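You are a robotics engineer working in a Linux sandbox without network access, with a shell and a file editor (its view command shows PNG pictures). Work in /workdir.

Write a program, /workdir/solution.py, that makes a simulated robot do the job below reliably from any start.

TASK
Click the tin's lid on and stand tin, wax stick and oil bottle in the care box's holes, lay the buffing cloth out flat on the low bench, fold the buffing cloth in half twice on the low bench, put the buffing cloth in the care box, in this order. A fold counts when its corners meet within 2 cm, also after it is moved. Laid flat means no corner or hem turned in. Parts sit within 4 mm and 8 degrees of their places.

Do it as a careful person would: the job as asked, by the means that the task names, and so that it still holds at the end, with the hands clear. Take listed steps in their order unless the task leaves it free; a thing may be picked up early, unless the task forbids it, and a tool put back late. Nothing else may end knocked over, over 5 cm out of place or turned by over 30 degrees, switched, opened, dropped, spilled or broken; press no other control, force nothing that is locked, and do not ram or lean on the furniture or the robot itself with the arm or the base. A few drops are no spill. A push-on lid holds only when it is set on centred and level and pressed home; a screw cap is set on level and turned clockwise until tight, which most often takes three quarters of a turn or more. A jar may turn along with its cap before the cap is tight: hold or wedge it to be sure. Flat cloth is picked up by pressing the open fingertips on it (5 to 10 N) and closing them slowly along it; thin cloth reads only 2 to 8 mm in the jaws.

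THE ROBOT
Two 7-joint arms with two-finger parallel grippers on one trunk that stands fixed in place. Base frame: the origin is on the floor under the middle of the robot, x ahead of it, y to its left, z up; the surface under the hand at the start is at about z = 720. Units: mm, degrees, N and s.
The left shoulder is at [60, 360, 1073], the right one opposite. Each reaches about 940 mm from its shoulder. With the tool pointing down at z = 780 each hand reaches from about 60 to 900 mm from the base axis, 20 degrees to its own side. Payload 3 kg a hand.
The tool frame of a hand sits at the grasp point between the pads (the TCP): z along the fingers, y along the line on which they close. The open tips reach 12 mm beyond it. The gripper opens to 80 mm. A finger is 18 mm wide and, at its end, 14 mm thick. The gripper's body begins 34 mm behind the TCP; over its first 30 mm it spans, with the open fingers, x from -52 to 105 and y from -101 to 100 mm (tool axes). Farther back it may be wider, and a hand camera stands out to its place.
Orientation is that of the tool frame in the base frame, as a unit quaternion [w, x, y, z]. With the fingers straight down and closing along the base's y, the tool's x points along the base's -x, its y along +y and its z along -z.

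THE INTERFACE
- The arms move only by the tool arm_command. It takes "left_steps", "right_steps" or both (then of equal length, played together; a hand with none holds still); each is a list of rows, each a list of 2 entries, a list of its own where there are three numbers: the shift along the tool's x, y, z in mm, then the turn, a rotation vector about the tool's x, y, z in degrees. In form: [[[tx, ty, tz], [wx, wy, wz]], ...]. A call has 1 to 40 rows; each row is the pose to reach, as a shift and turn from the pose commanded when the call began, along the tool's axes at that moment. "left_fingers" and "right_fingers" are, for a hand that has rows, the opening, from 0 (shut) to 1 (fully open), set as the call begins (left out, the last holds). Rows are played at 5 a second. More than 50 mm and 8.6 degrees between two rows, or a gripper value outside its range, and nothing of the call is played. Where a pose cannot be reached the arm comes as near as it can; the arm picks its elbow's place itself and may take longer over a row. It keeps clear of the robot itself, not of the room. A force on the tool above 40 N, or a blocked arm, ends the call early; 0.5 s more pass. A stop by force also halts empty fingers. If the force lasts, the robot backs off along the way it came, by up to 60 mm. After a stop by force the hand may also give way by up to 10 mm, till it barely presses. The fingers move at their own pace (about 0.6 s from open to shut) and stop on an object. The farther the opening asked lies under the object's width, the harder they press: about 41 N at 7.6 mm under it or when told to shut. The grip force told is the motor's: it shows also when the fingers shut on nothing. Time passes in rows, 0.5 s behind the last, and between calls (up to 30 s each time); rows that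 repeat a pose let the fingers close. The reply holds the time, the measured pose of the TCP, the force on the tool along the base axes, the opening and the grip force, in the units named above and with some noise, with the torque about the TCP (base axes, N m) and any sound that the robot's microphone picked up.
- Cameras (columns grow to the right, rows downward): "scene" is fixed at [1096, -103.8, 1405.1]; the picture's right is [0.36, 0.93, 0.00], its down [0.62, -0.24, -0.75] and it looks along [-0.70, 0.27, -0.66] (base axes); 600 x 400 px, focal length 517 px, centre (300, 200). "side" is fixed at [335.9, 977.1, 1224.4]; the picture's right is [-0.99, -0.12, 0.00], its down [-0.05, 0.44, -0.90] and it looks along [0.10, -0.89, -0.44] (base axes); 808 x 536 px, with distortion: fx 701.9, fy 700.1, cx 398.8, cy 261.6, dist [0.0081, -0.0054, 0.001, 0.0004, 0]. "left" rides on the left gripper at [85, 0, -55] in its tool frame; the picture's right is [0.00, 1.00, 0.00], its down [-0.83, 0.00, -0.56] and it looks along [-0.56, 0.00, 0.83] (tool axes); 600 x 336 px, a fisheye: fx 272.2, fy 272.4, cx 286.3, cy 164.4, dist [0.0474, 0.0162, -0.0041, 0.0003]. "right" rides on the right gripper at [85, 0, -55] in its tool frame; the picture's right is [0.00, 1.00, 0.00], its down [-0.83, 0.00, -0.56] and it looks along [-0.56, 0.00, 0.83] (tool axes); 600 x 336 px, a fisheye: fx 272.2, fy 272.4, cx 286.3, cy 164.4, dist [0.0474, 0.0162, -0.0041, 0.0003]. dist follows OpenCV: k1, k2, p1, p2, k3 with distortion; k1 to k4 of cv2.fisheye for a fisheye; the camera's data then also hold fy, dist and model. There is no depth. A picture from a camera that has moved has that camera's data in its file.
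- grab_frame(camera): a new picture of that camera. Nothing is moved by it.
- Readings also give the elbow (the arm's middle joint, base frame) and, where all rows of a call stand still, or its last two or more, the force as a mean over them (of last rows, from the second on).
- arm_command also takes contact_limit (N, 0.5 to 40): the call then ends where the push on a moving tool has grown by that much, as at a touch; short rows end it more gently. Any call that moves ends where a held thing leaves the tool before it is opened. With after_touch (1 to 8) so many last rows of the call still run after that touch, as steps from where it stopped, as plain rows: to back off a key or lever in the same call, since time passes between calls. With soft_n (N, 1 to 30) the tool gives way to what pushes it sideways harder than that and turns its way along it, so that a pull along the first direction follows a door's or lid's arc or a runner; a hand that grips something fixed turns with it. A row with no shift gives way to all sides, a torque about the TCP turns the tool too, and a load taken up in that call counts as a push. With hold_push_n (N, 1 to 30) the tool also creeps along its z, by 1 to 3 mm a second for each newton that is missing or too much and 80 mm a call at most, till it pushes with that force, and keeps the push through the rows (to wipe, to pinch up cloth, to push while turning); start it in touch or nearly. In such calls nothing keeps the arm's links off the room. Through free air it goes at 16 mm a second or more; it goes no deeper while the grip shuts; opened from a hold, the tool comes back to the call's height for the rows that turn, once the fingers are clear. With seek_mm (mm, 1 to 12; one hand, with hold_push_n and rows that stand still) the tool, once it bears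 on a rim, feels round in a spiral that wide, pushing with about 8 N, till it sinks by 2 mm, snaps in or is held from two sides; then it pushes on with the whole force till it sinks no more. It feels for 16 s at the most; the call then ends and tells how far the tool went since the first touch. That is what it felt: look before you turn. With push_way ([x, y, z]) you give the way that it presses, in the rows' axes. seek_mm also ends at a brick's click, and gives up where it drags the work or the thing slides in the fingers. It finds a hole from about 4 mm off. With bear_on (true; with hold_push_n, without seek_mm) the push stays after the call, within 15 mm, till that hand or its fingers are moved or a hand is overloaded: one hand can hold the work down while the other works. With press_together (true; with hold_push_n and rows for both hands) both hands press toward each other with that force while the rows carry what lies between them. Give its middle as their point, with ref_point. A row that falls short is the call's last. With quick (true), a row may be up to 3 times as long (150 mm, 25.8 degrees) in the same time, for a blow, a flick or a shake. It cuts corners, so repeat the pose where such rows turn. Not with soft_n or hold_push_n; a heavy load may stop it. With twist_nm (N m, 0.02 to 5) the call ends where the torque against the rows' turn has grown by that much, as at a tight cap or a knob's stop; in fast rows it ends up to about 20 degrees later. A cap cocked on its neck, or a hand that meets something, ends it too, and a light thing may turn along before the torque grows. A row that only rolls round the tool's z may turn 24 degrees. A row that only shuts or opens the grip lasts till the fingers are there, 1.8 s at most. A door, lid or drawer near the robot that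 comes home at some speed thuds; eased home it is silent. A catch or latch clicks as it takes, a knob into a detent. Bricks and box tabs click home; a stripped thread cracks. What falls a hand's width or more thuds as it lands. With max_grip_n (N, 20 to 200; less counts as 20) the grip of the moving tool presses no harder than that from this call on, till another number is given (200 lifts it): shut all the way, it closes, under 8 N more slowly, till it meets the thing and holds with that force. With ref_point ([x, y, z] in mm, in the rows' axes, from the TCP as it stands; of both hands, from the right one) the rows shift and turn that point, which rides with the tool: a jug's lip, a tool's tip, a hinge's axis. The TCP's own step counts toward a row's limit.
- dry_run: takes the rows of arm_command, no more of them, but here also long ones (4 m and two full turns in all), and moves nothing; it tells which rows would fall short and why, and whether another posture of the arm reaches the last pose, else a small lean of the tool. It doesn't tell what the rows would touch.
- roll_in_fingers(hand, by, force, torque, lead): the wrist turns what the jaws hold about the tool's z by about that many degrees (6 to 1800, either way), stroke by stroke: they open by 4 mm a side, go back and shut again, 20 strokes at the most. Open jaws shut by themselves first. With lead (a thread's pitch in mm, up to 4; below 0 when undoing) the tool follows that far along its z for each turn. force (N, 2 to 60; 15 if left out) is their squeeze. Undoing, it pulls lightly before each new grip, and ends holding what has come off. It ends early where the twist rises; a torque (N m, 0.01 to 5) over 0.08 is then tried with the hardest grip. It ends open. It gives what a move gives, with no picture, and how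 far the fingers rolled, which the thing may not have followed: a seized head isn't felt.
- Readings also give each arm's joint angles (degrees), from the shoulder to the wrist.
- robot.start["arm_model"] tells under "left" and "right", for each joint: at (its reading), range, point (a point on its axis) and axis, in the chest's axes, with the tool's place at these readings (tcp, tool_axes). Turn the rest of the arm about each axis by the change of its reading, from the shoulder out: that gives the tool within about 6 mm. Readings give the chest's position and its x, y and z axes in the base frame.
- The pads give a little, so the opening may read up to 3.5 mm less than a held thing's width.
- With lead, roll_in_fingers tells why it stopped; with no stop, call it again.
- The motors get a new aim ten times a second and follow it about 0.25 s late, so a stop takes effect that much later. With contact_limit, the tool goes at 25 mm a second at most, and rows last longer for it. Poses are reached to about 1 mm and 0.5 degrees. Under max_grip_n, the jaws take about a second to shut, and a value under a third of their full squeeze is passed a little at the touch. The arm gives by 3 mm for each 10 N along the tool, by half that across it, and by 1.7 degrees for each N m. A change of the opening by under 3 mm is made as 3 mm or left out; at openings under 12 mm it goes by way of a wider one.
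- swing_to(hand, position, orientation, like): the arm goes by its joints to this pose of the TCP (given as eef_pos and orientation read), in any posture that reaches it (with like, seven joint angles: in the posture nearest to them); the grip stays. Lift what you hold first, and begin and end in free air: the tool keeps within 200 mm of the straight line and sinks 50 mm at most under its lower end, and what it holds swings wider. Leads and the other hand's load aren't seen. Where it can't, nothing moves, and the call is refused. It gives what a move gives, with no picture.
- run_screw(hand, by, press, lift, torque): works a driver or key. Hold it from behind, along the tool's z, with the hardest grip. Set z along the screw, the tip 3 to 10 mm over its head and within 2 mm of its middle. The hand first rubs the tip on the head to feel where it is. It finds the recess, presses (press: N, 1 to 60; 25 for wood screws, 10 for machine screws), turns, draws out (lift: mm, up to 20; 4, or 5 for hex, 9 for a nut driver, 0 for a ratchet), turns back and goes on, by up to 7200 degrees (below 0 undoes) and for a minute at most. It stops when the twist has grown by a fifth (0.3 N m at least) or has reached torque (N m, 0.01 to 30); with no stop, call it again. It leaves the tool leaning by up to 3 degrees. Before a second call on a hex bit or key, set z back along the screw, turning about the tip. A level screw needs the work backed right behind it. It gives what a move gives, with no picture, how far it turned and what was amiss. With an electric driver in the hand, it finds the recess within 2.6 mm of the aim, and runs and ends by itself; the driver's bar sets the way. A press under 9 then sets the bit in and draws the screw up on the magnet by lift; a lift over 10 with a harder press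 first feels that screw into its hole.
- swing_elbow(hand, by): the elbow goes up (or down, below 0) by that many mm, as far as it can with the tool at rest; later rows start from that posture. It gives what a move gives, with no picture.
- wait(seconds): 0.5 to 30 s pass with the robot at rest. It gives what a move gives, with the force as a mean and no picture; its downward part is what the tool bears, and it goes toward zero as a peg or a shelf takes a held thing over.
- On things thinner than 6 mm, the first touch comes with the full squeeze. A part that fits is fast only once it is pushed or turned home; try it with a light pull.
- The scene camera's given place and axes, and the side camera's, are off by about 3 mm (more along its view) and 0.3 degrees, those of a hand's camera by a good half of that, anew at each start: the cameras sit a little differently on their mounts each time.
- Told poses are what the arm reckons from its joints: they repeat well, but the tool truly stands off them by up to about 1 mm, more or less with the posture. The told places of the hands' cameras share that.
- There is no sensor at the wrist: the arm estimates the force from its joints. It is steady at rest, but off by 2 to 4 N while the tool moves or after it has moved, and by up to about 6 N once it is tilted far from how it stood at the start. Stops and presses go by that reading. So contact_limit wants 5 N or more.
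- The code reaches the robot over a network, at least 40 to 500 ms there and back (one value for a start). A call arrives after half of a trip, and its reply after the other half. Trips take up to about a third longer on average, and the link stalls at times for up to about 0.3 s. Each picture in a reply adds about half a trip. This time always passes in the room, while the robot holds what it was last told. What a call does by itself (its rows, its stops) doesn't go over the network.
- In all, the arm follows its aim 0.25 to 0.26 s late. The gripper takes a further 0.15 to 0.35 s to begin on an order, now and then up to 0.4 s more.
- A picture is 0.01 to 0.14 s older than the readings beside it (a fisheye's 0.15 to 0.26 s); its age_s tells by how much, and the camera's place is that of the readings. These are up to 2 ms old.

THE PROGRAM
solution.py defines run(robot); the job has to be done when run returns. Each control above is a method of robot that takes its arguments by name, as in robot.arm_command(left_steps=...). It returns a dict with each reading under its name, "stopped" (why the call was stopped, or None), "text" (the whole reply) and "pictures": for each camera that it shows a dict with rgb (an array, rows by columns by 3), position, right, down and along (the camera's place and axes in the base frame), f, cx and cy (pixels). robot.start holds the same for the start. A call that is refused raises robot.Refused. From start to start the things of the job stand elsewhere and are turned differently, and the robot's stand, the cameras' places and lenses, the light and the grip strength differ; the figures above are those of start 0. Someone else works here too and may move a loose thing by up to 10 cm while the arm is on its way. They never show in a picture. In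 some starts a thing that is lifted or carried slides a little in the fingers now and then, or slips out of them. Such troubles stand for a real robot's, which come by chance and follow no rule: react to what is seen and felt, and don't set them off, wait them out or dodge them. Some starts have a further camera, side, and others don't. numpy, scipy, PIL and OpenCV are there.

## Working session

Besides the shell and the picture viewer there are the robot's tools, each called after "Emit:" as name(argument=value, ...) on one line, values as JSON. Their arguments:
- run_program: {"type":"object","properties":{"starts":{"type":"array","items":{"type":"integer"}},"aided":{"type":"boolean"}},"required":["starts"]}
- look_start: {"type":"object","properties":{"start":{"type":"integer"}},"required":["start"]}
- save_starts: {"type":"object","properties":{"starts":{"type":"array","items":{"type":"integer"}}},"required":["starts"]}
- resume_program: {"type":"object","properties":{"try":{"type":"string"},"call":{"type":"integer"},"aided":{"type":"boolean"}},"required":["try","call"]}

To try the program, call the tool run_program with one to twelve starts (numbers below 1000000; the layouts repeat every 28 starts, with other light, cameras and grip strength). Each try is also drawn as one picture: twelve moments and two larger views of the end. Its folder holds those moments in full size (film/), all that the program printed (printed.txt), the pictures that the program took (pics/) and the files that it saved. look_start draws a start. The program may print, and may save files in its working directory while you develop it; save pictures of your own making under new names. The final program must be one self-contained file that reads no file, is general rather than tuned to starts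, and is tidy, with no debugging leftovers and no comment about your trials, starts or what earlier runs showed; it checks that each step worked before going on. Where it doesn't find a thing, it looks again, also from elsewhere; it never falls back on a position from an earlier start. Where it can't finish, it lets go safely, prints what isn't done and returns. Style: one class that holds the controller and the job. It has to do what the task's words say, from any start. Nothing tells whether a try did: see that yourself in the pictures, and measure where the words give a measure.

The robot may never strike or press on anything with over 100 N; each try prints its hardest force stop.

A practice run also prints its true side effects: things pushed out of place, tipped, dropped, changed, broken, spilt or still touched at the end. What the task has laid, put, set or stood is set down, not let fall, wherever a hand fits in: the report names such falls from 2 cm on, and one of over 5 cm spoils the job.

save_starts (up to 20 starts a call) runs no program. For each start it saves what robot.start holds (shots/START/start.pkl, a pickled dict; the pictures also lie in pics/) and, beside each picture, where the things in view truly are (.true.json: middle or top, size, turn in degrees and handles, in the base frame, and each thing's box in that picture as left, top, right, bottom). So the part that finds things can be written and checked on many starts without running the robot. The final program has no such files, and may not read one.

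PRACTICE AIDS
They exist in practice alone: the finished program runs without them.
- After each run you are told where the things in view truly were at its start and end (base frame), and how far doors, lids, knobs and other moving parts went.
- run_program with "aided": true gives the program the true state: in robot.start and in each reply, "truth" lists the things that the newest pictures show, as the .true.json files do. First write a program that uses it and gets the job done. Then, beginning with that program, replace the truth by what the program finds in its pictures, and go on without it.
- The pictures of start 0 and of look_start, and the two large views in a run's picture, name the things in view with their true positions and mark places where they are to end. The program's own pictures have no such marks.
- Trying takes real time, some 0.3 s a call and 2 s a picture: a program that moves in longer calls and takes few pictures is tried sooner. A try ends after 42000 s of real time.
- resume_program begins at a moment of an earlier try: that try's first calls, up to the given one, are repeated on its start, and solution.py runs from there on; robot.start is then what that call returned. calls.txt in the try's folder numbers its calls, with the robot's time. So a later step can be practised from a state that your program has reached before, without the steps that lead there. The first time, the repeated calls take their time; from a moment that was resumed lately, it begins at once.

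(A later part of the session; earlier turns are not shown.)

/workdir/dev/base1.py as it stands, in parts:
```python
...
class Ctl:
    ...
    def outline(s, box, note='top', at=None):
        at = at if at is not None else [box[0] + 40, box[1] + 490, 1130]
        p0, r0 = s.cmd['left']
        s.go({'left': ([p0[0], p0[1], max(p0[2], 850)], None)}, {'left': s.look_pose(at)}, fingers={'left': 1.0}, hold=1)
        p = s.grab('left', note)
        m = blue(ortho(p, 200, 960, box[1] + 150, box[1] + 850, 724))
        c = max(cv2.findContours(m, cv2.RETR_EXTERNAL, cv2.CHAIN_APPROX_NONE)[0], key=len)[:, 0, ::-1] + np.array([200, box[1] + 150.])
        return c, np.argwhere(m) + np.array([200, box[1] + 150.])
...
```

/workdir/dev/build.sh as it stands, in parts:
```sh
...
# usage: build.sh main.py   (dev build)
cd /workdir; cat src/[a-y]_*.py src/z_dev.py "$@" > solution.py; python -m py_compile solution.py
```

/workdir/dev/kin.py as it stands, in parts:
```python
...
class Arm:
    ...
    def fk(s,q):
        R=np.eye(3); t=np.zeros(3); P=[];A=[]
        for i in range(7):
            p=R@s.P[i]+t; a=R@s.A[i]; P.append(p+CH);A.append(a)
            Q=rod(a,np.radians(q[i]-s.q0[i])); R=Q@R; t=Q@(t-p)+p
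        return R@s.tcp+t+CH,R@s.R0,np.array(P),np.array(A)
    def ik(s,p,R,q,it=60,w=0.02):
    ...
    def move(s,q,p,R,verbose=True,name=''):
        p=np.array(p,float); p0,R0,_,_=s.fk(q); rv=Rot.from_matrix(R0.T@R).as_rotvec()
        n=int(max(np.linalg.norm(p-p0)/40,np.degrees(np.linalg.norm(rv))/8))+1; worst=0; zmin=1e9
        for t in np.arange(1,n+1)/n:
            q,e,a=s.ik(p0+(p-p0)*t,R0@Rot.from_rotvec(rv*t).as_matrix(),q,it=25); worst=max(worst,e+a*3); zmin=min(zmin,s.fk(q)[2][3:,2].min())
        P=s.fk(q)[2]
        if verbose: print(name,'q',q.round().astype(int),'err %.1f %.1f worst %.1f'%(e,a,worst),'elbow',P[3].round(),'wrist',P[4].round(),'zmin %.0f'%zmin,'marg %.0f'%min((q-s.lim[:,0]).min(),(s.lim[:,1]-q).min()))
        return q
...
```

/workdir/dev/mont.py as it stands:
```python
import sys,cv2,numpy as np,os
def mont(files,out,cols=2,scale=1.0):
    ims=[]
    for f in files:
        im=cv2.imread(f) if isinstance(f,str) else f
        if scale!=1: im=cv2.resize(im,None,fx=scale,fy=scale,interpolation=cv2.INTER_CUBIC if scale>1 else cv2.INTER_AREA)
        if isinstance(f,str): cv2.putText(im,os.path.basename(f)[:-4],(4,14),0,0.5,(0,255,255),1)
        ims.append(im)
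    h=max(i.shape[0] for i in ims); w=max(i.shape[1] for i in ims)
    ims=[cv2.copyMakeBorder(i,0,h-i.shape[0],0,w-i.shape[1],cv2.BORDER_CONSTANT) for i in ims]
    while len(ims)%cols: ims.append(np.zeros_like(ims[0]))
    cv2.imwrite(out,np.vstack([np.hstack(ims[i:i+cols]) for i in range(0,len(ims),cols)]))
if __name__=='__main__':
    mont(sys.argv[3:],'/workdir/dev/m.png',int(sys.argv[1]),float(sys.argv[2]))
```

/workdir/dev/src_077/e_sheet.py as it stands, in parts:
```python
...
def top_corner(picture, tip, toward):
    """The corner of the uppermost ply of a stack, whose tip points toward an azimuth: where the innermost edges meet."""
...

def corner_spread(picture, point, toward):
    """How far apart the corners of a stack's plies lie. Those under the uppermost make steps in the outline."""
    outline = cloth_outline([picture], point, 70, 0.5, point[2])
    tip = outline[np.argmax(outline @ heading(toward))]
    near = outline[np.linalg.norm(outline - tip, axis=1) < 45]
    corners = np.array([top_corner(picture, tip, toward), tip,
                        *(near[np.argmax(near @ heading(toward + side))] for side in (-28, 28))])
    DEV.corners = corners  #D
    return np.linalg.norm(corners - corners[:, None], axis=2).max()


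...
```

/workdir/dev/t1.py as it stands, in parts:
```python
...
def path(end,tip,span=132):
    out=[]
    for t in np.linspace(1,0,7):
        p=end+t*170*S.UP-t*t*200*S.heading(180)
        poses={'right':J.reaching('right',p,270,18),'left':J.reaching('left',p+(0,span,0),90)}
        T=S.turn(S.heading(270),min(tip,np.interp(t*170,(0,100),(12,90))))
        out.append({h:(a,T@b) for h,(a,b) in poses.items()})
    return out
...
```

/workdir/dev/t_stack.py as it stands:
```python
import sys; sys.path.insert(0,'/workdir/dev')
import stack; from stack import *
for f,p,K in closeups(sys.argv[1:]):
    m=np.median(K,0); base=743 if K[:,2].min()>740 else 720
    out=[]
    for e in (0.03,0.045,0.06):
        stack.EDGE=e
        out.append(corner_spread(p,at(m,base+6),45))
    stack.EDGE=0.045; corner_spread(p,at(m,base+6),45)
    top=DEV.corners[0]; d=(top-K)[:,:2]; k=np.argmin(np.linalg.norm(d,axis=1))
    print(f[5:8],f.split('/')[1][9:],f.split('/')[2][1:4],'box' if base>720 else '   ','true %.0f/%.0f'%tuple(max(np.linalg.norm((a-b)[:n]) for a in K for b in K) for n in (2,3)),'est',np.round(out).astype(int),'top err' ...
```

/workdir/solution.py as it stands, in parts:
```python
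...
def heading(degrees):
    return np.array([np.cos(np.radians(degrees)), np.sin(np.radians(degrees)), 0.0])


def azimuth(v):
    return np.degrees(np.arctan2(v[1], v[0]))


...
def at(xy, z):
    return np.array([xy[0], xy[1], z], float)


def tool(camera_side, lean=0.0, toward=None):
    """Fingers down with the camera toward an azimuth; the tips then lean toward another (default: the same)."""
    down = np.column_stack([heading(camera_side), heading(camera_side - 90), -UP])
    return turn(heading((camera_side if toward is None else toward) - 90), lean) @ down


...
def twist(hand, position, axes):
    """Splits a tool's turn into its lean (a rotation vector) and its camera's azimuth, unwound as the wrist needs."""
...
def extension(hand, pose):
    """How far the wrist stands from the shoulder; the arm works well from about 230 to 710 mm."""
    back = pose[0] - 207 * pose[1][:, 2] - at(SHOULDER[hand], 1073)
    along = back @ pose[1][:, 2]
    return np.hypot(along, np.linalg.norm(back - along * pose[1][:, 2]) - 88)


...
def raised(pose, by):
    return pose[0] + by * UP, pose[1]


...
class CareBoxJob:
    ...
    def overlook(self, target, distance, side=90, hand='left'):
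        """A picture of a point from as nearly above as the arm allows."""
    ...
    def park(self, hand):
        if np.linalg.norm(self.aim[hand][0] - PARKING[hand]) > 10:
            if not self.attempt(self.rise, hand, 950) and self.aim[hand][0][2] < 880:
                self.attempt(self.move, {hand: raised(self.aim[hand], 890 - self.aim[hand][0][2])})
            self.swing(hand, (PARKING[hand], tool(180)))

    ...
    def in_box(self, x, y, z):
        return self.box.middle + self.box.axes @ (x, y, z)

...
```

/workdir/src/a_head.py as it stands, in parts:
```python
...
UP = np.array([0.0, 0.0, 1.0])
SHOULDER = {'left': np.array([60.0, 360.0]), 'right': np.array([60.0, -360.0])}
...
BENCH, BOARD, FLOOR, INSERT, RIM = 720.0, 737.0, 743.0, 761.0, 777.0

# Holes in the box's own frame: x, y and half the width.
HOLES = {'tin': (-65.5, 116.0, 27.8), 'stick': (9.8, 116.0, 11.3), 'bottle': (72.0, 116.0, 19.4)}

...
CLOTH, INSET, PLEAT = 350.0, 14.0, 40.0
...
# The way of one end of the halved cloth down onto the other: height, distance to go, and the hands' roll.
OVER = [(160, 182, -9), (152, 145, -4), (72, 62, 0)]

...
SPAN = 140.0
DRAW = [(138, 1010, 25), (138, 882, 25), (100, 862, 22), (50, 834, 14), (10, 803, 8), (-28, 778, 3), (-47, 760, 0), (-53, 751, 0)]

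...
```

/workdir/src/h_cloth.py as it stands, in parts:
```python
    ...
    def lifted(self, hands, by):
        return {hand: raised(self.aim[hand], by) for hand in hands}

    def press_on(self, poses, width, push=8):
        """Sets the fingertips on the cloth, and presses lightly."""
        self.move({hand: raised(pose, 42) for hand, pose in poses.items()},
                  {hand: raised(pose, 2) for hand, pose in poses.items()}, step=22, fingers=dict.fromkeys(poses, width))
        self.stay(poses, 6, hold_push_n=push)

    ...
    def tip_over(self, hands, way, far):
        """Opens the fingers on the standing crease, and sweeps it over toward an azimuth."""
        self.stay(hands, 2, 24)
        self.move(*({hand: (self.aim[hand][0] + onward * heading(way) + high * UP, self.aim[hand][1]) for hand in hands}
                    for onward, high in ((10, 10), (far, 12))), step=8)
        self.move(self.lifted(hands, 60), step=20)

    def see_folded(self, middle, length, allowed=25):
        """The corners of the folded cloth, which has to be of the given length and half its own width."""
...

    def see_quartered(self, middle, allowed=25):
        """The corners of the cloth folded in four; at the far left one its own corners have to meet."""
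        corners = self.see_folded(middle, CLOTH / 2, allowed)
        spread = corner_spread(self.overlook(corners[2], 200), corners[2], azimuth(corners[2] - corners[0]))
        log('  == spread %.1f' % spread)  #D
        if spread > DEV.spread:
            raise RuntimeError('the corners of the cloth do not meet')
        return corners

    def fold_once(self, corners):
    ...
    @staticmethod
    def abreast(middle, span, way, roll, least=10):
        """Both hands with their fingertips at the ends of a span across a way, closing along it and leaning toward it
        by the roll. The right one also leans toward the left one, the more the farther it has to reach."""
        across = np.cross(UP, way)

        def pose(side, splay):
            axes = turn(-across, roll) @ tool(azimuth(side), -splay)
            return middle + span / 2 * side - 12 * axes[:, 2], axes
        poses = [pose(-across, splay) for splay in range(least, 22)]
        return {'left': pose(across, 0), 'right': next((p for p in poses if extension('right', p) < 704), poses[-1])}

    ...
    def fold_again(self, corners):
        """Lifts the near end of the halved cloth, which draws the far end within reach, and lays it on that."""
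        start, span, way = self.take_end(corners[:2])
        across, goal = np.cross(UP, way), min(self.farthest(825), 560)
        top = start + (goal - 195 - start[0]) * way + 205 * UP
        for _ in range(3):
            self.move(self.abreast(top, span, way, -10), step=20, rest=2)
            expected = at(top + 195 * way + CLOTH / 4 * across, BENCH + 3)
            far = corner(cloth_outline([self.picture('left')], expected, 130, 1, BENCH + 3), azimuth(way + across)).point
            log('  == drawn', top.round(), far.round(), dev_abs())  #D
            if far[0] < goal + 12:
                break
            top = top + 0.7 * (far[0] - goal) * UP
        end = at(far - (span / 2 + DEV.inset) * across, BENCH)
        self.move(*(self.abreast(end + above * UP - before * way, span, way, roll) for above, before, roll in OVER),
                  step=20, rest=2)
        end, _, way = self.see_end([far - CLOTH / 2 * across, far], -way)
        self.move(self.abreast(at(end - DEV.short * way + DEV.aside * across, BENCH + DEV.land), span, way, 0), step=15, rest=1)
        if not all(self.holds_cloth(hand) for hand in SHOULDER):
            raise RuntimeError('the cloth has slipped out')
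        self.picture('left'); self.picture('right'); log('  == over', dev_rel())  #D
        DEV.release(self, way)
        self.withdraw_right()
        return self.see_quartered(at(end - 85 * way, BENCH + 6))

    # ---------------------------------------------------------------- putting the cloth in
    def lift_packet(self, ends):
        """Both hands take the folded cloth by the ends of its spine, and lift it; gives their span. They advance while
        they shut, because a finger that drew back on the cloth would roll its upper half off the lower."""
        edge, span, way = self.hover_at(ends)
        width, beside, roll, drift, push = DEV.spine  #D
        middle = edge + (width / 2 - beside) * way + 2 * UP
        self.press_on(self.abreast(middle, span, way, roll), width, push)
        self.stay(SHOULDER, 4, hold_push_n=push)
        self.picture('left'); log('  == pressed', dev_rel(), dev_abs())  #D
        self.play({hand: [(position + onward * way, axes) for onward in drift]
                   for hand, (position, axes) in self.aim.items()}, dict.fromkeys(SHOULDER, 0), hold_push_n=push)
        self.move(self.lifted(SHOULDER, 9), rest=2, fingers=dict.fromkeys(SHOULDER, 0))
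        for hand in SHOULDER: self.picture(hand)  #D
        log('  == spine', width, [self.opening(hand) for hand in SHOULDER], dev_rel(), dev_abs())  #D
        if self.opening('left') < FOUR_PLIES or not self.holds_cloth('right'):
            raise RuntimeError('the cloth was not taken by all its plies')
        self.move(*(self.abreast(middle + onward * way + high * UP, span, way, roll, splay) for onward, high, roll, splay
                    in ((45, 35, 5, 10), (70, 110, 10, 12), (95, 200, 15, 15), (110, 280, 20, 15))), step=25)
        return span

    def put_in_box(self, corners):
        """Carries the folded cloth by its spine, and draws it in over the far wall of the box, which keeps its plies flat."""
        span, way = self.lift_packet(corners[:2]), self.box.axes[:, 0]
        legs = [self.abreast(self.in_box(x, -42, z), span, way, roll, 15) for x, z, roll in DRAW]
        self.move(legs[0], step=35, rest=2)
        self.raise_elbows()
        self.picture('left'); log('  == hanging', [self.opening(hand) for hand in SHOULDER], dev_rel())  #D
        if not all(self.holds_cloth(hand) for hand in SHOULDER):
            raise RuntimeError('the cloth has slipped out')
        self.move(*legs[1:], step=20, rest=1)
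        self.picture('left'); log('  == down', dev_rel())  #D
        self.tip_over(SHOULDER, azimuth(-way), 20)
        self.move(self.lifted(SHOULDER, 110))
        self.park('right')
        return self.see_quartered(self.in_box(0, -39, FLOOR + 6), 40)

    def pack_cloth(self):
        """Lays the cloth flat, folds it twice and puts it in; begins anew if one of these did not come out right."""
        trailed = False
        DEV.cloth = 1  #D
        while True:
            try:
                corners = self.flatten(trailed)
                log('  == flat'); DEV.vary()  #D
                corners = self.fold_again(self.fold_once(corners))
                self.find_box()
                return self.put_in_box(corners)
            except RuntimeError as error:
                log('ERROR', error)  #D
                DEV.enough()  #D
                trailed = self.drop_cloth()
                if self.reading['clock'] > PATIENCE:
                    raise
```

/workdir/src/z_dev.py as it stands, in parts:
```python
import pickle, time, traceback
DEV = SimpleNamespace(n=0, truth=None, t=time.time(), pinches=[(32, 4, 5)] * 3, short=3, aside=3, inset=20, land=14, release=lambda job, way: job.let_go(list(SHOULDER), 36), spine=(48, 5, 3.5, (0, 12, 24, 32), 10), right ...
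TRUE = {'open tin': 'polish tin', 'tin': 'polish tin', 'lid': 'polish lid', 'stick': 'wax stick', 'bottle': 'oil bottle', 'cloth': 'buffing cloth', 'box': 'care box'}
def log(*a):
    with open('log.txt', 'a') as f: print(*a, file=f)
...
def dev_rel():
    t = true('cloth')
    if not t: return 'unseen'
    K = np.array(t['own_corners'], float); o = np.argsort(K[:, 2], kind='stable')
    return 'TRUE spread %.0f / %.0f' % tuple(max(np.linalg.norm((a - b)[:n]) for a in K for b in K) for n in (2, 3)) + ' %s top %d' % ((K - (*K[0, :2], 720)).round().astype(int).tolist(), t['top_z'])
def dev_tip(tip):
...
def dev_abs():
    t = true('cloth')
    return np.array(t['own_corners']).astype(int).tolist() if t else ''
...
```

```bash
cd /workdir && cat src/d_see.py | sed -n 1,110p
```

```text
def tint(rgb):
    """log(red / green) and log(blue / green) of each pixel."""
    logs = np.log(cv2.GaussianBlur(rgb.astype(np.float32), (0, 0), 0.6) + 6)
    return logs[..., [0, 2]] - logs[..., 1:2]


def bench_tint(picture):
    """The tint of the bench's wood in this camera: the commonest warm one among the light pixels on the bench."""
    pixels = project(picture, grid((350, -300), (900, 700), BENCH, 8))
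    tints, light = sample(tint(picture['rgb']), pixels), sample(picture['rgb'], pixels).mean(2)
    seen = (light > 0) & (pixels[..., 1] < 220)
    tints = tints[seen & (light >= np.median(light[seen]))]
    warm = tints[tints[:, 0] - tints[:, 1] >= np.median(tints[:, 0] - tints[:, 1])]
    return np.median(warm, 0)


def prepare(picture, white, pose, opening, load=None):
    """The picture with its tints, and with a mask of the pixels that the hand and its load do not cover."""
    clear = np.zeros(picture['rgb'].shape[:2], np.float32)
    clear[2:-25, 2:-2] = 1
    covers = [[(x, side * (opening / 2 + y), z) for x in (-10, 10)
               for y, z in ((0, 12), (13, 12), (0, -8), (28, -22), (28, -34), (12, -34))] for side in (-1, 1)]
    for points in covers + ([outside(load.name, load)] if load else []):
        hull = cv2.convexHull(project(picture, np.array(points) @ pose[1].T + pose[0]).round().astype(np.int32))
        cv2.fillConvexPoly(clear, hull, 0)
        cv2.polylines(clear, [hull], True, 0, 13)
    return dict(picture, clear=clear, tint=tint(picture['rgb']) - white)


def evidence(picture, colour):
    """From -1 (no) to 1 (yes) for each pixel: has it this colour? Greys are common, so they count for less."""
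    if colour not in picture:
        u, v = picture['tint'][..., 0], picture['tint'][..., 1]
        if colour in ('grey', 'mirror'):
            doubt = np.clip(-0.5 * (u + 0.025), -0.012, 0.012) if colour == 'grey' else 0
            margin = np.minimum(0.24 - np.hypot(u + 0.07, v - 0.07), doubt)
        else:
            hue, tolerance, least = COLOURS[colour]
            saturation = np.hypot(u, v)
            off = np.abs(wrap(np.degrees(np.arctan2(v, u)) - hue))
            margin = np.minimum(saturation - least, np.radians(tolerance - off) * saturation)
        picture[colour] = (np.clip(margin / 0.04, -1, 1) * picture['clear']).astype(np.float32)
    return picture[colour]


@lru_cache(maxsize=None)
def surface(name, step):
    """Points on a thing, about its middle, with their normals (as long as their areas) and colours."""
    points, normals, colours = [], [], []
    r0, z0 = 0, 0
    for r1, z1, colour in PROFILES[name]:
        rings = int(np.ceil(np.hypot(r1 - r0, z1 - z0) / step))
        for t in (np.arange(rings) + 0.5) / rings:
            r, z = r0 + t * (r1 - r0), z0 + t * (z1 - z0)
            count = 4 * int(np.ceil(r * 1.8 / step))
            for k in np.arange(count) + 0.5:
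                if name == 'stick':
                    side, along = divmod(4 * k / count, 1)
                    out = heading(90 * side)
                    point, girth = r * (out + (2 * along - 1) * heading(90 * side + 90)), 8 * r
                else:
                    out = heading(360 * k / count)
                    point, girth = r * out, 2 * np.pi * r
                points.append(point + (z - height(name) / 2) * UP)
                normals.append(((z1 - z0) * out + (r0 - r1) * UP) * girth / count / rings)
                colours.append(colour)
        r0, z0 = r1, z1
    return np.array(points, np.float32), np.array(normals, np.float32), np.array(colours)


def height(name):
    return PROFILES[name][-1][1]


def radius(name):
    return PROFILES[name][0][0]


def outside(name, pose, step=4):
    return surface(name, step)[0] @ pose.axes.T + pose.middle


def tilt(pose):
    return np.degrees(np.arccos(np.clip(pose.axes[2, 2], -1, 1)))


def terrain(box, points):
    """Height of the bench, the board or the box under these points."""
    x, y = np.moveaxis((points - box.middle) @ box.axes, -1, 0)[:2]
    z = np.where((abs(x) < 135) & (abs(y - 50) < 220), BOARD, BENCH)
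    z = np.where((abs(x) < 120) & (abs(y) < 157.5), RIM, z)
    z = np.where((abs(x) < 112) & (abs(y + 37) < 112.5), FLOOR, z)
    z = np.where((abs(x) < 112) & (abs(y - 116) < 33.5), INSERT, z)
    for hole_x, hole_y, half in HOLES.values():
        z = np.where(np.hypot(x - hole_x, y - hole_y) < half + 5, FLOOR, z)
    return z


def squat(name):
    return height(name) < 2 * radius(name)


def matcher(name, pictures, step, others=None, box=None, above=0):
    """A function that rates many poses of a thing at once: their scores, and those of a perfect match.
    What other things cover, or what is not above a height, does not count. With a box given, a pose must rest."""
    points, normals, colours = surface(name, step)
    kinds, kind = np.unique(colours, return_inverse=True)
    views = []
```

```bash
cd /workdir && cat dev/cur.py | head; timeout 500 python dev/t_stack.py runs/07[1-9]_* runs/08*_* 2>&1 | tail -50; timeout 200 python dev/stack.py runs/07[1-9]_* runs/08*_*
```

```text
"""Packs a wood care box: lid on the tin; tin, wax stick and oil bottle into their holes;
the buffing cloth laid flat, folded twice and put in. Units: mm, degrees, N; base frame."""
from functools import lru_cache
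from types import SimpleNamespace

import cv2
import numpy as np
from scipy.optimize import minimize
from scipy.spatial.transform import Rotation

071 213 024     true 14/14 est [29 14 11] top err [ 2. -2.] z 7 cam [4. 1.]
071 213 049 box true 17/17 est [33 18 19] top err [-0. -1.] z 7 cam [-1. 55.]
072 230 237     true 30/31 est [30 11 11] top err [-1. -2.] z 14 cam [1. 6.]
072 230 435     true 34/34 est [23 23 23] top err [ 8. -2.] z 2 cam [ 7. -1.]
072 230 482 box true 53/55 est [45 45 45] top err [-12. -25.] z 9 cam [ 8. 33.]
072 230 635     true 15/15 est [14 15 14] top err [-1. -2.] z 6 cam [-0.  3.]
072 234 209     true 53/53 est [29 17 17] top err [-3. -4.] z 6 cam [10. -4.]
072 234 473     true 20/22 est [27 15 15] top err [3. 0.] z 16 cam [8. 2.]
072 239 235     true 56/56 est [29 27 13] top err [ -5. -15.] z 1 cam [4. 8.]
072 239 280 box true 15/16 est [27 12 12] top err [1. 1.] z 7 cam [-2. 53.]
072 241 227     true 17/17 est [35 17 17] top err [1. 2.] z 10 cam [ 2. 12.]
076 234 037     true 10/13 est [28 10 10] top err [-2. -1.] z 12 cam [ 2. -0.]
076 234 064 box true 24/25 est [26 26 26] top err [-1. -1.] z 12 cam [ 6. 48.]
077 234 035     true 16/17 est [37 16 16] top err [-1. -2.] z 12 cam [ 7. -1.]
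078 234 037     true 18/18 est [30 18 18] top err [2. 0.] z 14 cam [ 9. -6.]
080 234 033     true 9/14 est [27  9  8] top err [ 2. -3.] z 15 cam [4. 0.]
080 234 063 box true 28/31 est [32 27 27] top err [ 1. -2.] z 15 cam [ 7. 50.]
082 234 035     true 10/12 est [26  7  6] top err [-1. -1.] z 10 cam [5. 0.]
085 234 035     true 9/12 est [29 16 11] top err [-0. -8.] z 11 cam [-1. -0.]
085 234 065 box true 185/185 est [24 18 18] top err [-1. -2.] z 12 cam [ 7. 48.]
086 234 045     true 10/13 est [19 17 14] top err [ -1. -10.] z 12 cam [-0.  2.]
088 234 019 box true 7/24 est [20  7  6] top err [-2. -3.] z 16 cam [ 3. 51.]
22
```

View /workdir/dev/m.png

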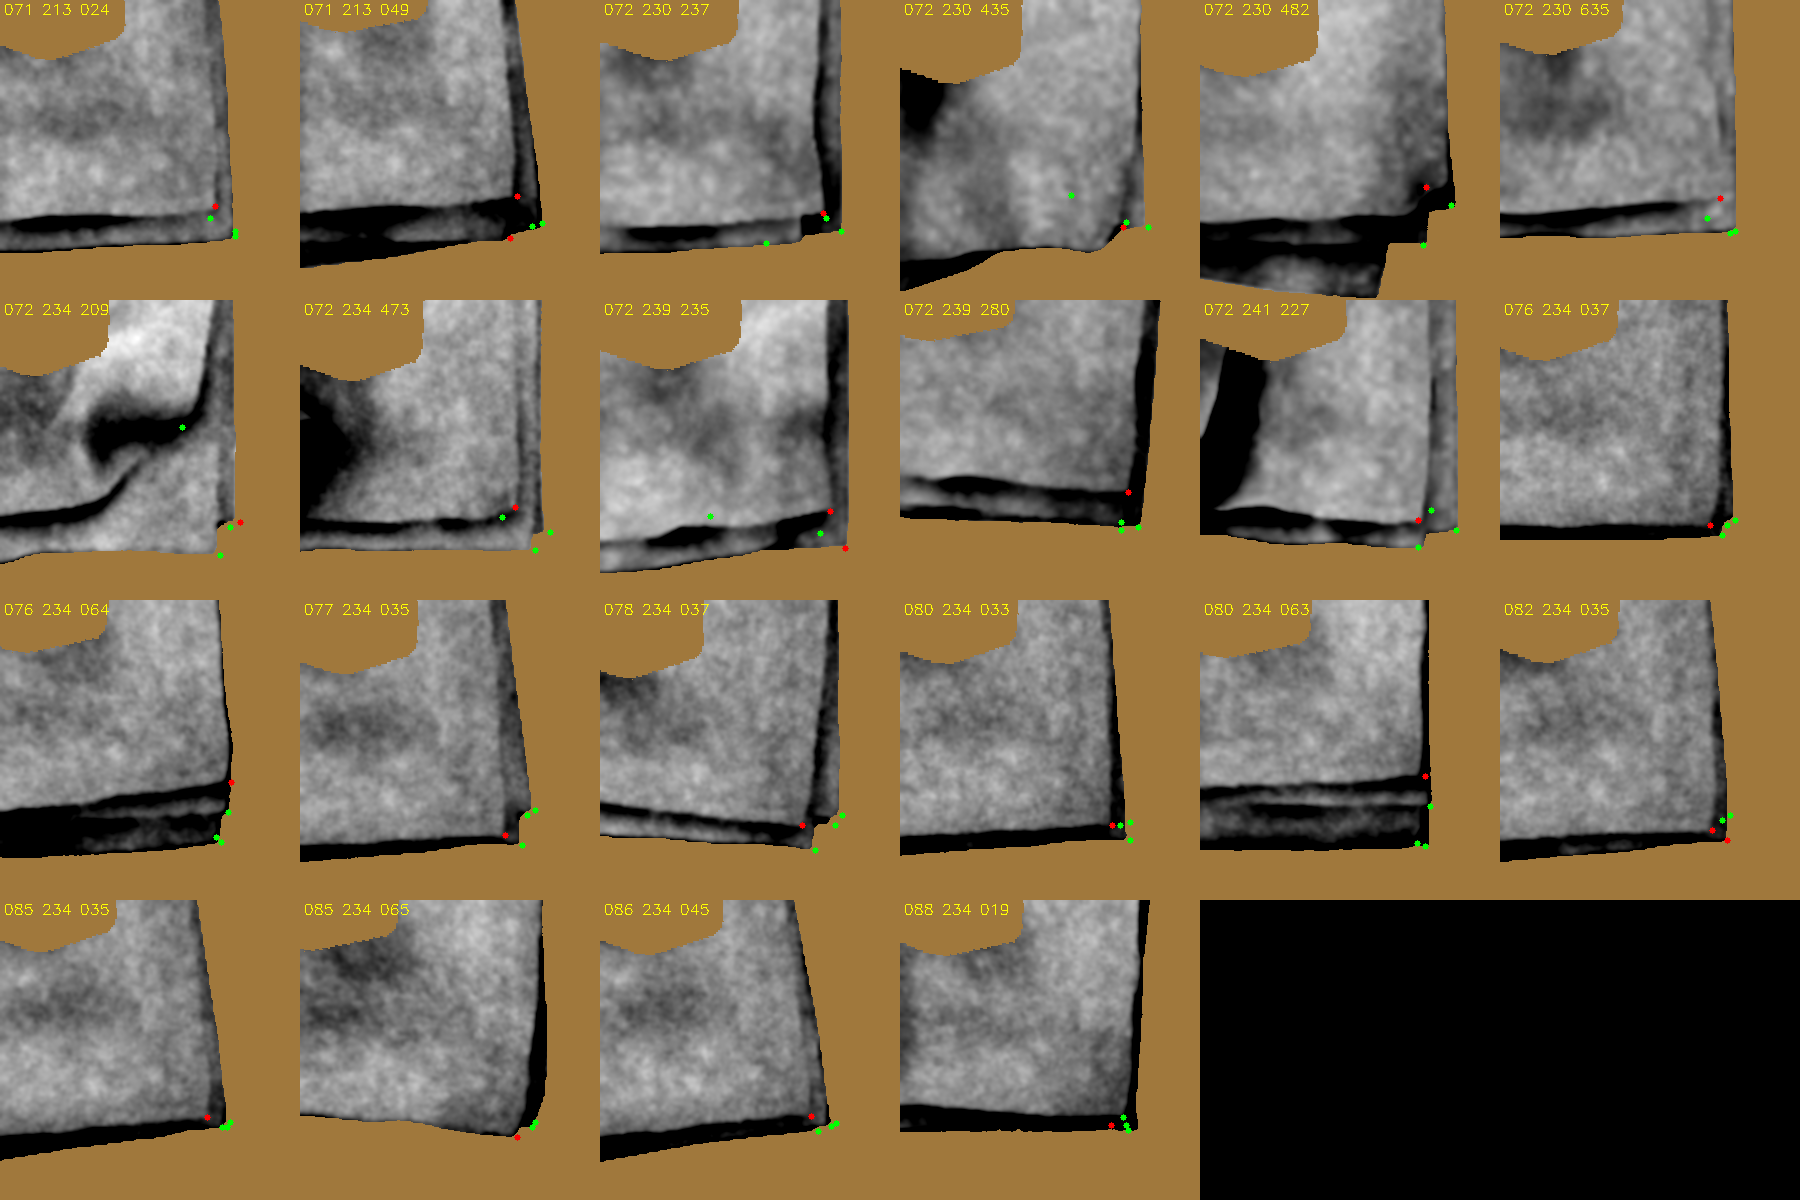

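```bash
cd /workdir && cp -r src dev/src_089 && cat dev/t_reach.py | head -50; grep -n "^def \|^class " dev/kin.py dev/fake3.py; cat dev/t_pack.py | head -40
```

```text
import sys; sys.path.insert(0,'/workdir')
import solution as S, numpy as np
for p in [(770,110),(770,470),(410,110),(410,470),(330,330),(330,680),(690,330),(690,680),(440,450)]:
    r=[]
    for side in (45,90,135):
        ps=[S.CareBoxJob.viewpoint(S.at(p,722),260,side,s) for s in range(0,60,5)]
        k=next((i for i,q in enumerate(ps) if S.extension('left',q)<680),11); r.append((side,5*k,round(S.extension('left',ps[k])),bool(S.at_ease('left',ps[k]))))
    print(p,r)
dev/kin.py:6:def rz(d): return Rot.from_euler('z', d, degrees=True).as_matrix()
dev/kin.py:7:def ry(d): return Rot.from_euler('y', d, degrees=True).as_matrix()
dev/kin.py:8:def rx(d): return Rot.from_euler('x', d, degrees=True).as_matrix()
dev/kin.py:9:def rod(a,t):
dev/kin.py:11:class Arm:
dev/kin.py:45:def frame(z,x):
dev/fake3.py:4:def poly(P):
dev/fake3.py:6:def install(f):
import sys; sys.path.insert(0,'dev'); sys.path.insert(0,'.')
from kin import L, Rr
import solution as S, numpy as np
J=S.CareBoxJob; way=np.array([1.,0,0]); UP=S.UP
def segd(a,b,c,d):
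    t=np.linspace(0,1,12)[:,None]; return np.linalg.norm((a+t*(b-a))[:,None]-(c+t*(d-c))[None],axis=2).min()
for bx,by in ((500,-180),(450,-180),(500,-130),(500,-80),(500,-30),(450,-30),(500,20),(450,20)):
    m=np.array([535.,by+385,725]); job=J.__new__(J); far=0
    if job.splay_for(m,way) is None:
        far=next(d for d in range(30,200,10) if job.splay_for(m-(d-30)*way,way) is not None); m=m-far*way
    sp=job.splay_for(m,way); mid=m+19*way+5*UP
    legs=[{'left':S.raised(J.abreast(m,340,way,0,0)['left'],200),'right':S.raised(J.abreast(m,240,way,0,sp)['right'],160)},J.abreast(m+15*way+90*UP,140,way,0,sp),J.abreast(mid,140,way,4,sp),J.abreast(mid+21*way,140,way,4,sp)]
    legs+=[J.abreast(mid+o*way+h*UP,140,way,r,sp) for o,h,r in ((25,35,5),(50,110,15),(60,200,25))]
    legs+=[J.abreast(S.at(mid+60*way,1010),140,way,25,sp)]+[J.abreast(np.array([bx+x,by-42.,z]),140,way,r,sp) for x,z,r in S.DRAW]
    legs+=[J.abreast(np.array([bx-73,by-42.,z]),140,way,0,sp) for z in (763,935)]
    ext={h:[round(S.extension(h,l[h])) for l in legs] for h in ('left','right')}
    q={}; gap=1e9; worst=0
    for h,A in (('left',L),('right',Rr)):
        p=legs[0][h]; reach=S.azimuth(p[0][:2]-S.SHOULDER[h]); roll=S.twist(h,*p)[1]-180-reach; sg=1 if h=='right' else -1
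        q[h]=A.ik(*p,[sg*reach,20,0,110,0,60,-sg*roll])[0]
    for l in legs[1:]:
        P={}
        for h,A in (('left',L),('right',Rr)):
            q[h]=A.move(q[h],*l[h],verbose=False); f=A.fk(q[h]); worst=max(worst,np.linalg.norm(f[0]-l[h][0])); P[h]=f[2]
        gap=min(gap,min(segd(P['left'][i],P['left'][i+1],P['right'][k],P['right'][k+1]) for i in (3,4,5) for k in (3,4,5)))
    print((bx,by),'far',far,'splay',sp,'ext L',min(ext['left']),max(ext['left']),'R',min(ext['right']),max(ext['right']),'worst %.1f gap %.0f'%(worst,gap),q['left'].round().astype(int),q['right'].round().astype(int))
```

```bash
cd /workdir && python - <<'EOF'
import re
p='src/h_cloth.py'; s=open(p).read()

s=s.replace('''    def see_quartered(self, middle, allowed=25):
        """The corners of the cloth folded in four; at the far left one its own corners have to meet."""
        corners = self.see_folded(middle, CLOTH / 2, allowed)
        spread = corner_spread(self.overlook(corners[2], 200), corners[2], azimuth(corners[2] - corners[0]))
        log('  == spread %.1f' % spread)  #D
        if spread > DEV.spread:
            raise RuntimeError('the corners of the cloth do not meet')
        return corners
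''','''    def see_stack(self, corners):
        """The corners of the plies, the uppermost first, at the far left corner of the cloth folded in four."""
        stack = ply_corners(self.overlook(corners[2], 200), corners[2], azimuth(corners[2] - corners[0]))
        log('  == stack %.1f' % spread(stack), (stack - stack[0])[:, :2].round().tolist(), stack[0, :2].round(), dev_rel(), dev_abs())  #D
        return stack
''')

s=s.replace('''    def abreast(middle, span, way, roll, least=10):
        """Both hands with their fingertips at the ends of a span across a way, closing along it and leaning toward it
        by the roll. The right one also leans toward the left one, the more the farther it has to reach."""''','''    def abreast(middle, span, way, roll, apart=0):
        """Both hands with their fingertips at the ends of a span across a way, closing along it and leaning toward it
        by the roll. Their wrists lean apart: the right one by 10 degrees or as its reach asks, and both by so much more."""''')
s=s.replace('''        poses = [pose(-across, splay) for splay in range(least, 22)]
        return {'left': pose(across, 0), 'right\'''','''        poses = [pose(-across, splay) for splay in range(10 + apart, 22)]
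        return {'left': pose(across, apart), 'right\'''')

s=s.replace('''        self.move(self.abreast(at(end - DEV.short * way + DEV.aside * across, BENCH + DEV.land), span, way, 0), step=15, rest=1)''',
'''        self.move(self.abreast(at(end - DEV.short * way + DEV.aside * across, BENCH + DEV.land), span, way, DEV.roll), step=15, rest=1)''')
s=s.replace('''        return self.see_quartered(at(end - 85 * way, BENCH + 6))
''','''        corners = self.see_folded(at(end - 85 * way, BENCH + 6), CLOTH / 2)
        if spread(self.see_stack(corners)) > DEV.spread:
            raise RuntimeError('the corners of the cloth do not meet')
        return corners
''')

s=s.replace('''        self.move(*(self.abreast(middle + onward * way + high * UP, span, way, roll, splay) for onward, high, roll, splay
                    in ((45, 35, 5, 10), (70, 110, 10, 12), (95, 200, 15, 15), (110, 280, 20, 15))), step=25)''',
'''        self.move(*(self.abreast(middle + onward * way + high * UP, span, way, roll, apart) for onward, high, roll, apart
                    in ((45, 35, 5, 0), (70, 110, 10, 2), (95, 200, 12, 5), (110, 280, 15, 5))), step=25)''')
s=s.replace('''span, way, roll, 15) for x, z, roll in DRAW]''','''span, way, roll, 5) for x, z, roll in DRAW]''')
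s=s.replace('''        self.tip_over(SHOULDER, azimuth(-way), 20)
        self.move(self.lifted(SHOULDER, 110))
        self.park('right')
        return self.see_quartered(self.in_box(0, -39, FLOOR + 6), 40)
''','''        self.tip_over(SHOULDER, azimuth(-way), 18)
        self.move(self.lifted(SHOULDER, 110))
        self.park('right')

    def shift_cloth(self, x, y, by):
        """Sets the shut left fingers lightly on the cloth in the box, and draws it so far toward the far wall."""
        pose = self.in_box(x, y, FLOOR + 19), tool(135)
        self.move({'left': raised(pose, 100)}, fingers={'left': 0})
        self.press_on({'left': pose}, 0, 5)
        self.move({'left': (self.aim['left'][0] + by * self.box.axes[:, 0], pose[1])}, step=5, rest=1, hold_push_n=5)
        self.move(self.lifted(['left'], 15), step=15)
        self.move({'left': (at(self.aim['left'][0], pose[0][2] + 100), pose[1])})

    def square_up(self):
        """Sees that the corners of the cloth in the box meet. Its upper half tends to come short, and is then drawn
        to the far wall, at which the lower half stops; the whole is drawn off the wall again, so that no ply leans on it."""
        for last in (False, False, True):
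            corners = self.see_folded(self.in_box(0, -39, FLOOR + 6), CLOTH / 2, 40)
            stack = self.see_stack(corners)
            lag = ((stack - stack[0]) @ self.box.axes[:, 0]).max()
            if spread(stack) < (DEV.meet + 3 if last or lag < 9 else DEV.meet):
                return
            if last or lag < 9:
                break
            for _ in range(4):
                gap = WALL - (stack[0] - self.box.middle) @ self.box.axes[:, 0]
                if gap < 9:
                    break
                self.shift_cloth(WALL - gap - 28, -4, (gap - 2) / 2)
                stack = self.see_stack(corners)
            self.shift_cloth(30, -36, -15)
        raise RuntimeError('the corners of the cloth do not meet')
''')
s=s.replace('''                return self.put_in_box(corners)''','''                self.put_in_box(corners)
                return self.square_up()''')
open(p,'w').write(s)

p='src/e_sheet.py'; s=open(p).read()
s=s.replace('''def corner_spread(picture, point, toward):
    """How far apart the corners of a stack's plies lie. Those under the uppermost make steps in the outline."""''','''def ply_corners(picture, point, toward):
    """The corners of a stack's plies, the uppermost first. Those under it make steps in the outline."""''')
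s=s.replace('''    corners = np.array([top_corner(picture, tip, toward), tip,
                        *(near[np.argmax(near @ heading(toward + side))] for side in (-28, 28))])
    DEV.corners = corners  #D
    return np.linalg.norm(corners - corners[:, None], axis=2).max()
''','''    return np.array([top_corner(picture, tip, toward), tip,
                     *(near[np.argmax(near @ heading(toward + side))] for side in (-28, 28))])


def spread(points):
    return np.linalg.norm(points - points[:, None], axis=2).max()
''')
open(p,'w').write(s)

p='src/a_head.py'; s=open(p).read()
s=s.replace('''DRAW = [(138, 1010, 25), (138, 882, 25), (100, 862, 22), (50, 834, 14), (10, 803, 8), (-28, 778, 3), (-47, 760, 0), (-53, 751, 0)]''',
'''DRAW = [(138, 1010, 15), (138, 882, 15), (100, 862, 15), (50, 834, 12), (10, 803, 8), (-30, 778, 3), (-53, 760, 0), (-60, 751, 0)]''')
s=s.replace('''OVER = [(160, 182, -9), (152, 145, -4), (72, 62, 0)]''','''OVER = [(160, 182, -9), (152, 145, -7), (72, 62, -7)]''')
s=s.replace('''# Holes in the box's own frame: x, y and half the width.
''','''# In the box's own frame: x of the far wall, and x, y and half the width of each hole.
WALL = 112.0
''')
open(p,'w').write(s)
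p='src/z_dev.py'; s=open(p).read()
s=s.replace("short=3, aside=3, inset=20, land=14,","short=7, aside=3, inset=20, land=23, roll=-7, meet=13,").replace("spine=(48, 5, 3.5, (0, 12, 24, 32), 10), right=8, spread=99","spine=(48, 5, 3.5, (0, 7, 14, 20), 9), right=8, spread=18")
open(p,'w').write(s)
EOF
dev/xb.sh 'c = job.fold_again(strip(job)); job.put_in_box(c); job.square_up()'; python dev/names.py
cat > dev/t_pack2.py <<'EOF'
import sys; sys.path.insert(0,'dev'); sys.path.insert(0,'.')
from kin import L, Rr
import solution as S, numpy as np
J=S.CareBoxJob; way=np.array([1.,0,0]); UP=S.UP
def segd(a,b,c,d):
    t=np.linspace(0,1,12)[:,None]; return np.linalg.norm((a+t*(b-a))[:,None]-(c+t*(d-c))[None],axis=2).min()
for bx,by in ((500,-180),(450,-180),(500,-130),(450,-130),(500,-80),(450,-80),(500,-30),(450,-30),(500,20),(450,20)):
    fe=by+292; far=min(60+np.sqrt(825**2-(fe+14+360)**2),560); span=143; y=fe+10+8+span/2
    end=np.array([far+5,y,720.]); mid=np.array([far+5-175+19,y,725.])
    legs=[J.abreast(S.at((end[0]-200,y),925),span,way,-10)]+[J.abreast(end+a*UP-b*way,span,way,r) for a,b,r in S.OVER]+[J.abreast(end-7*way+23*UP,span,way,-7)]
    n0=len(legs)
    legs+=[J.abreast(mid+13*way+90*UP,140,way,0),J.abreast(mid,span,way,3.5)]+[J.abreast(mid+o*way+h*UP,span,way,r,a) for o,h,r,a in ((45, 35, 5, 0), (70, 110, 10, 2), (95, 200, 12, 5), (110, 280, 15, 5))]
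    n1=len(legs)
    legs+=[J.abreast(np.array([bx+x,by-42.,z]),span,way,r,5) for x,z,r in S.DRAW]
    ext={h:[round(S.extension(h,l[h])) for l in legs] for h in ('left','right')}
    q={}; gap=1e9; worst=[]
    for h,A in (('left',L),('right',Rr)):
        p=legs[0][h]; reach=S.azimuth(p[0][:2]-S.SHOULDER[h]); roll=S.twist(h,*p)[1]-180-reach; sg=1 if h=='right' else -1
        q[h]=A.ik(*p,[sg*reach,20,0,110,0,60,-sg*roll])[0]
    for k,l in enumerate(legs[1:],1):
        P={}
        for h,A in (('left',L),('right',Rr)):
            q[h]=A.move(q[h],*l[h],verbose=False); f=A.fk(q[h]); e=np.linalg.norm(f[0]-l[h][0]); P[h]=f[2]
            if e>1: worst.append((k,h[0],round(e)))
        gap=min(gap,min(segd(P['left'][i],P['left'][i+1],P['right'][k],P['right'][k+1]) for i in (3,4,5) for k in (3,4,5)))
    print((bx,by),'far %.0f'%far,'L',min(ext['left']),max(ext['left'][n1:]),'R fold',max(ext['right'][:n0]),'lift',max(ext['right'][n0:n1]),'box',min(ext['right'][n1:]),worst,'gap %.0f'%gap)
EOF
timeout 500 python dev/t_pack2.py
```

```text
missing attrs set() unused methods set()
unused globals {'packet', 'snap', 'limit', 'run'}
(500, -180) far 560 L 280 644 R fold 616 lift 521 box 312 [] gap 159
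(450, -180) far 560 L 280 609 R fold 616 lift 521 box 266 [] gap 159
(500, -130) far 560 L 271 611 R fold 649 lift 558 box 318 [] gap 159
(450, -130) far 560 L 271 575 R fold 649 lift 558 box 272 [] gap 159
(500, -80) far 560 L 270 581 R fold 684 lift 596 box 329 [] gap 159
(450, -80) far 560 L 270 542 R fold 684 lift 596 box 285 [] gap 159
(500, -30) far 560 L 275 553 R fold 704 lift 636 box 346 [] gap 159
(450, -30) far 560 L 275 513 R fold 704 lift 636 box 304 [] gap 159
(500, 20) far 518 L 249 527 R fold 707 lift 656 box 367 [] gap 156
(450, 20) far 518 L 249 486 R fold 707 lift 656 box 327 [] gap 156
```

Emit:
resume_program(try="072_start234", call=190, aided=true)

```text
start 234: the program ran to its end; ended at 514 s after 132 calls; force stops 0; side effects: none; picture: runs/090_start234/film.png
truly, at the start (base frame, mm): polish tin middle [349.0, 40.0, 754.0], turned -90.0 degrees; wax stick middle [495.0, 38.0, 768.0], turned -82.0 degrees; oil bottle middle [550.0, 38.0, 783.0], turned -90.0 degrees; polish lid middle [438.0, 38.0, 743.0], turned -90.0 degrees; buffing cloth middle [452.0, 263.0, 739.0], its own corners [[443.0, 410.0, 727.0], [459.0, 253.0, 721.0], [439.0, 156.0, 721.0], [382.0, 284.0, 721.0]], 25% lying open; low bench top [583.0, 240.0, 720.0], turned -90.0 degrees; care box top [450.0, -219.0, 743.0], turned -90.0 degrees; care box middle [450.0, -180.0, 757.0], turned -90.0 degrees; care kit board middle [450.0, -130.0, 735.0], turned -90.0 degrees
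truly, at the end (base frame, mm): polish tin middle [385.0, -66.0, 760.0], turned -108.0 degrees; wax stick middle [461.0, -65.0, 774.0], turned -90.0 degrees; oil bottle middle [521.0, -65.0, 789.0], turned -90.0 degrees; polish lid middle [385.0, -66.0, 775.0], turned -109.0 degrees; buffing cloth middle [461.0, -205.0, 747.0], its own corners [[551.0, -127.0, 750.0], [541.0, -129.0, 753.0], [551.0, -122.0, 744.0], [549.0, -119.0, 752.0]], 26% lying open; low bench top [583.0, 240.0, 720.0], turned -90.0 degrees; care box top [450.0, -219.0, 743.0], turned -90.0 degrees; care box middle [450.0, -180.0, 757.0], turned -90.0 degrees; care kit board middle [450.0, -130.0, 735.0], turned -90.0 degrees
truly, parts that move: first castor wheel turns from 0 (shut) to 360 (open) degrees: -0 at the start, -0 to -0 on the way, -0 at the end
```

```bash
cd /workdir; grep -E "  == |FATAL|ERROR|Error" runs/090*/log.txt | sed -e 's/TRUE spread//' -e 's/  == //' | cut -c1-250
```

```text
folded 350.0 [173. 351. 173. 363.] stray 4 TRUE open 0.51 top 733 sides [6, 355, 8, 353] diag [355, 353] z [2, 1, 1, 8]
grip 32 [2.6, 2.2]  343 / 344 [[0, 0, 24], [0, -7, 20], [343, -5, 1], [341, -2, 8]] top 749
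left behind -1.00  294 / 300 [[0, 0, 63], [-1, -6, 60], [293, -3, 1], [291, 0, 8]] top 788
drawn [365. 203. 929.] [575. 297. 723.] [[365, 294, 933], [364, 287, 930], [575, 296, 721], [573, 300, 728]]
drawn [365. 203. 939.] [571. 296. 723.] [[367, 294, 944], [366, 288, 941], [572, 296, 721], [570, 300, 728]]
over  8 / 26 [[0, 0, 26], [-1, -6, 23], [6, -5, 1], [5, -2, 6]] top 749
folded 175.0 [180. 179. 174. 178.] stray 4  14 / 14 [[0, 0, 5], [-7, -7, 9], [-12, -6, 1], [-14, -2, 3]] top 741
stack 7.4 [[0.0, 0.0], [6.0, 2.0], [7.0, 1.0], [5.0, 3.0]] [579. 300.]  14 / 14 [[0, 0, 5], [-7, -7, 9], [-12, -6, 1], [-14, -2, 3]] top 741 [[587, 304, 725], [580, 297, 729], [575, 298, 721], [573, 302, 723]]
pressed  14 / 14 [[0, 0, 5], [-7, -7, 9], [-12, -6, 1], [-14, -2, 3]] top 740 [[587, 304, 725], [580, 297, 729], [575, 298, 721], [573, 302, 723]]
spine 48 [4.5, 6.1]  16 / 16 [[0, 0, 6], [-16, -2, 9], [-10, -3, 1], [-12, 1, 5]] top 759 [[591, 311, 726], [575, 309, 729], [581, 308, 721], [579, 312, 725]]
hanging [4.2, 6.1]  15 / 28 [[0, 0, 143], [0, -2, 162], [-14, 3, 138], [-4, 6, 147]] top 1038
down  17 / 19 [[0, 0, 30], [-17, -1, 33], [-1, 5, 24], [-3, 8, 32]] top 781
folded 175.0 [168. 174. 187. 167.] stray 6  17 / 18 [[0, 0, 30], [-17, -1, 33], [-2, 5, 24], [-4, 8, 32]] top 766
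stack 17.3 [[0.0, 0.0], [15.0, 6.0], [17.0, 4.0], [13.0, 7.0]] [ 519. -121.]  17 / 18 [[0, 0, 30], [-17, -1, 33], [-2, 5, 24], [-4, 8, 32]] top 766 [[537, -120, 750], [520, -121, 753], [535, -115, 744], [533, -112, 752]]
stack 15.9 [[0.0, 0.0], [12.0, 10.0], [14.0, 7.0], [11.0, 10.0]] [ 540. -125.]  17 / 18 [[0, 0, 30], [-17, -1, 33], [-2, 5, 24], [-4, 8, 32]] top 765 [[557, -122, 750], [540, -123, 753], [555, -117, 744], [553, -114, 752]]
stack 14.2 [[0.0, 0.0], [11.0, 9.0], [12.0, 8.0], [7.0, 11.0]] [ 549. -125.]  13 / 17 [[0, 0, 30], [-12, -1, 34], [0, 5, 24], [-2, 8, 31]] top 764 [[561, -122, 750], [549, -123, 754], [561, -117, 744], [559, -114, 751]]
stack 10.7 [[0.0, 0.0], [8.0, 8.0], [9.0, 6.0], [5.0, 9.0]] [ 552. -124.]  12 / 15 [[0, 0, 30], [-9, -2, 34], [0, 5, 24], [-2, 8, 31]] top 764 [[561, -122, 750], [552, -124, 754], [561, -117, 744], [559, -114, 751]]
stack 12.1 [[0.0, 0.0], [4.0, 11.0], [6.0, 9.0], [-1.0, 12.0]] [ 555. -127.]  12 / 14 [[0, 0, 30], [-7, -2, 34], [0, 5, 24], [-1, 8, 31]] top 764 [[561, -122, 750], [554, -124, 754], [561, -117, 744], [560, -114, 751]]
folded 175.0 [168. 173. 185. 170.] stray 6  13 / 15 [[0, 0, 30], [-11, -1, 33], [0, 5, 24], [-3, 8, 32]] top 764
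stack 17.1 [[0.0, 0.0], [9.0, 14.0], [10.0, 12.0], [7.0, 16.0]] [ 540. -133.]  13 / 15 [[0, 0, 30], [-11, -1, 33], [0, 5, 24], [-3, 8, 32]] top 764 [[551, -124, 750], [540, -125, 753], [551, -119, 744], [548, -116, 752]]
stack 10.8 [[0.0, 0.0], [8.0, 8.0], [10.0, 5.0], [5.0, 9.0]] [ 548. -125.]  12 / 15 [[0, 0, 30], [-10, -2, 33], [0, 5, 24], [-3, 8, 32]] top 764 [[559, -124, 750], [549, -126, 753], [559, -119, 744], [556, -116, 752]]
stack 12.6 [[0.0, 0.0], [7.0, 10.0], [8.0, 8.0], [6.0, 11.0]] [ 553. -128.]  13 / 15 [[0, 0, 31], [-9, -1, 33], [0, 6, 24], [-1, 9, 31]] top 764 [[561, -125, 751], [552, -126, 753], [561, -119, 744], [560, -116, 751]]
folded 175.0 [170. 170. 185. 172.] stray 6  13 / 15 [[0, 0, 30], [-10, -2, 33], [0, 5, 24], [-2, 8, 32]] top 764
stack 11.3 [[0.0, 0.0], [9.0, 6.0], [11.0, 4.0], [6.0, 9.0]] [ 541. -128.]  13 / 15 [[0, 0, 30], [-10, -2, 33], [0, 5, 24], [-2, 8, 32]] top 764 [[551, -127, 750], [541, -129, 753], [551, -122, 744], [549, -119, 752]]
```

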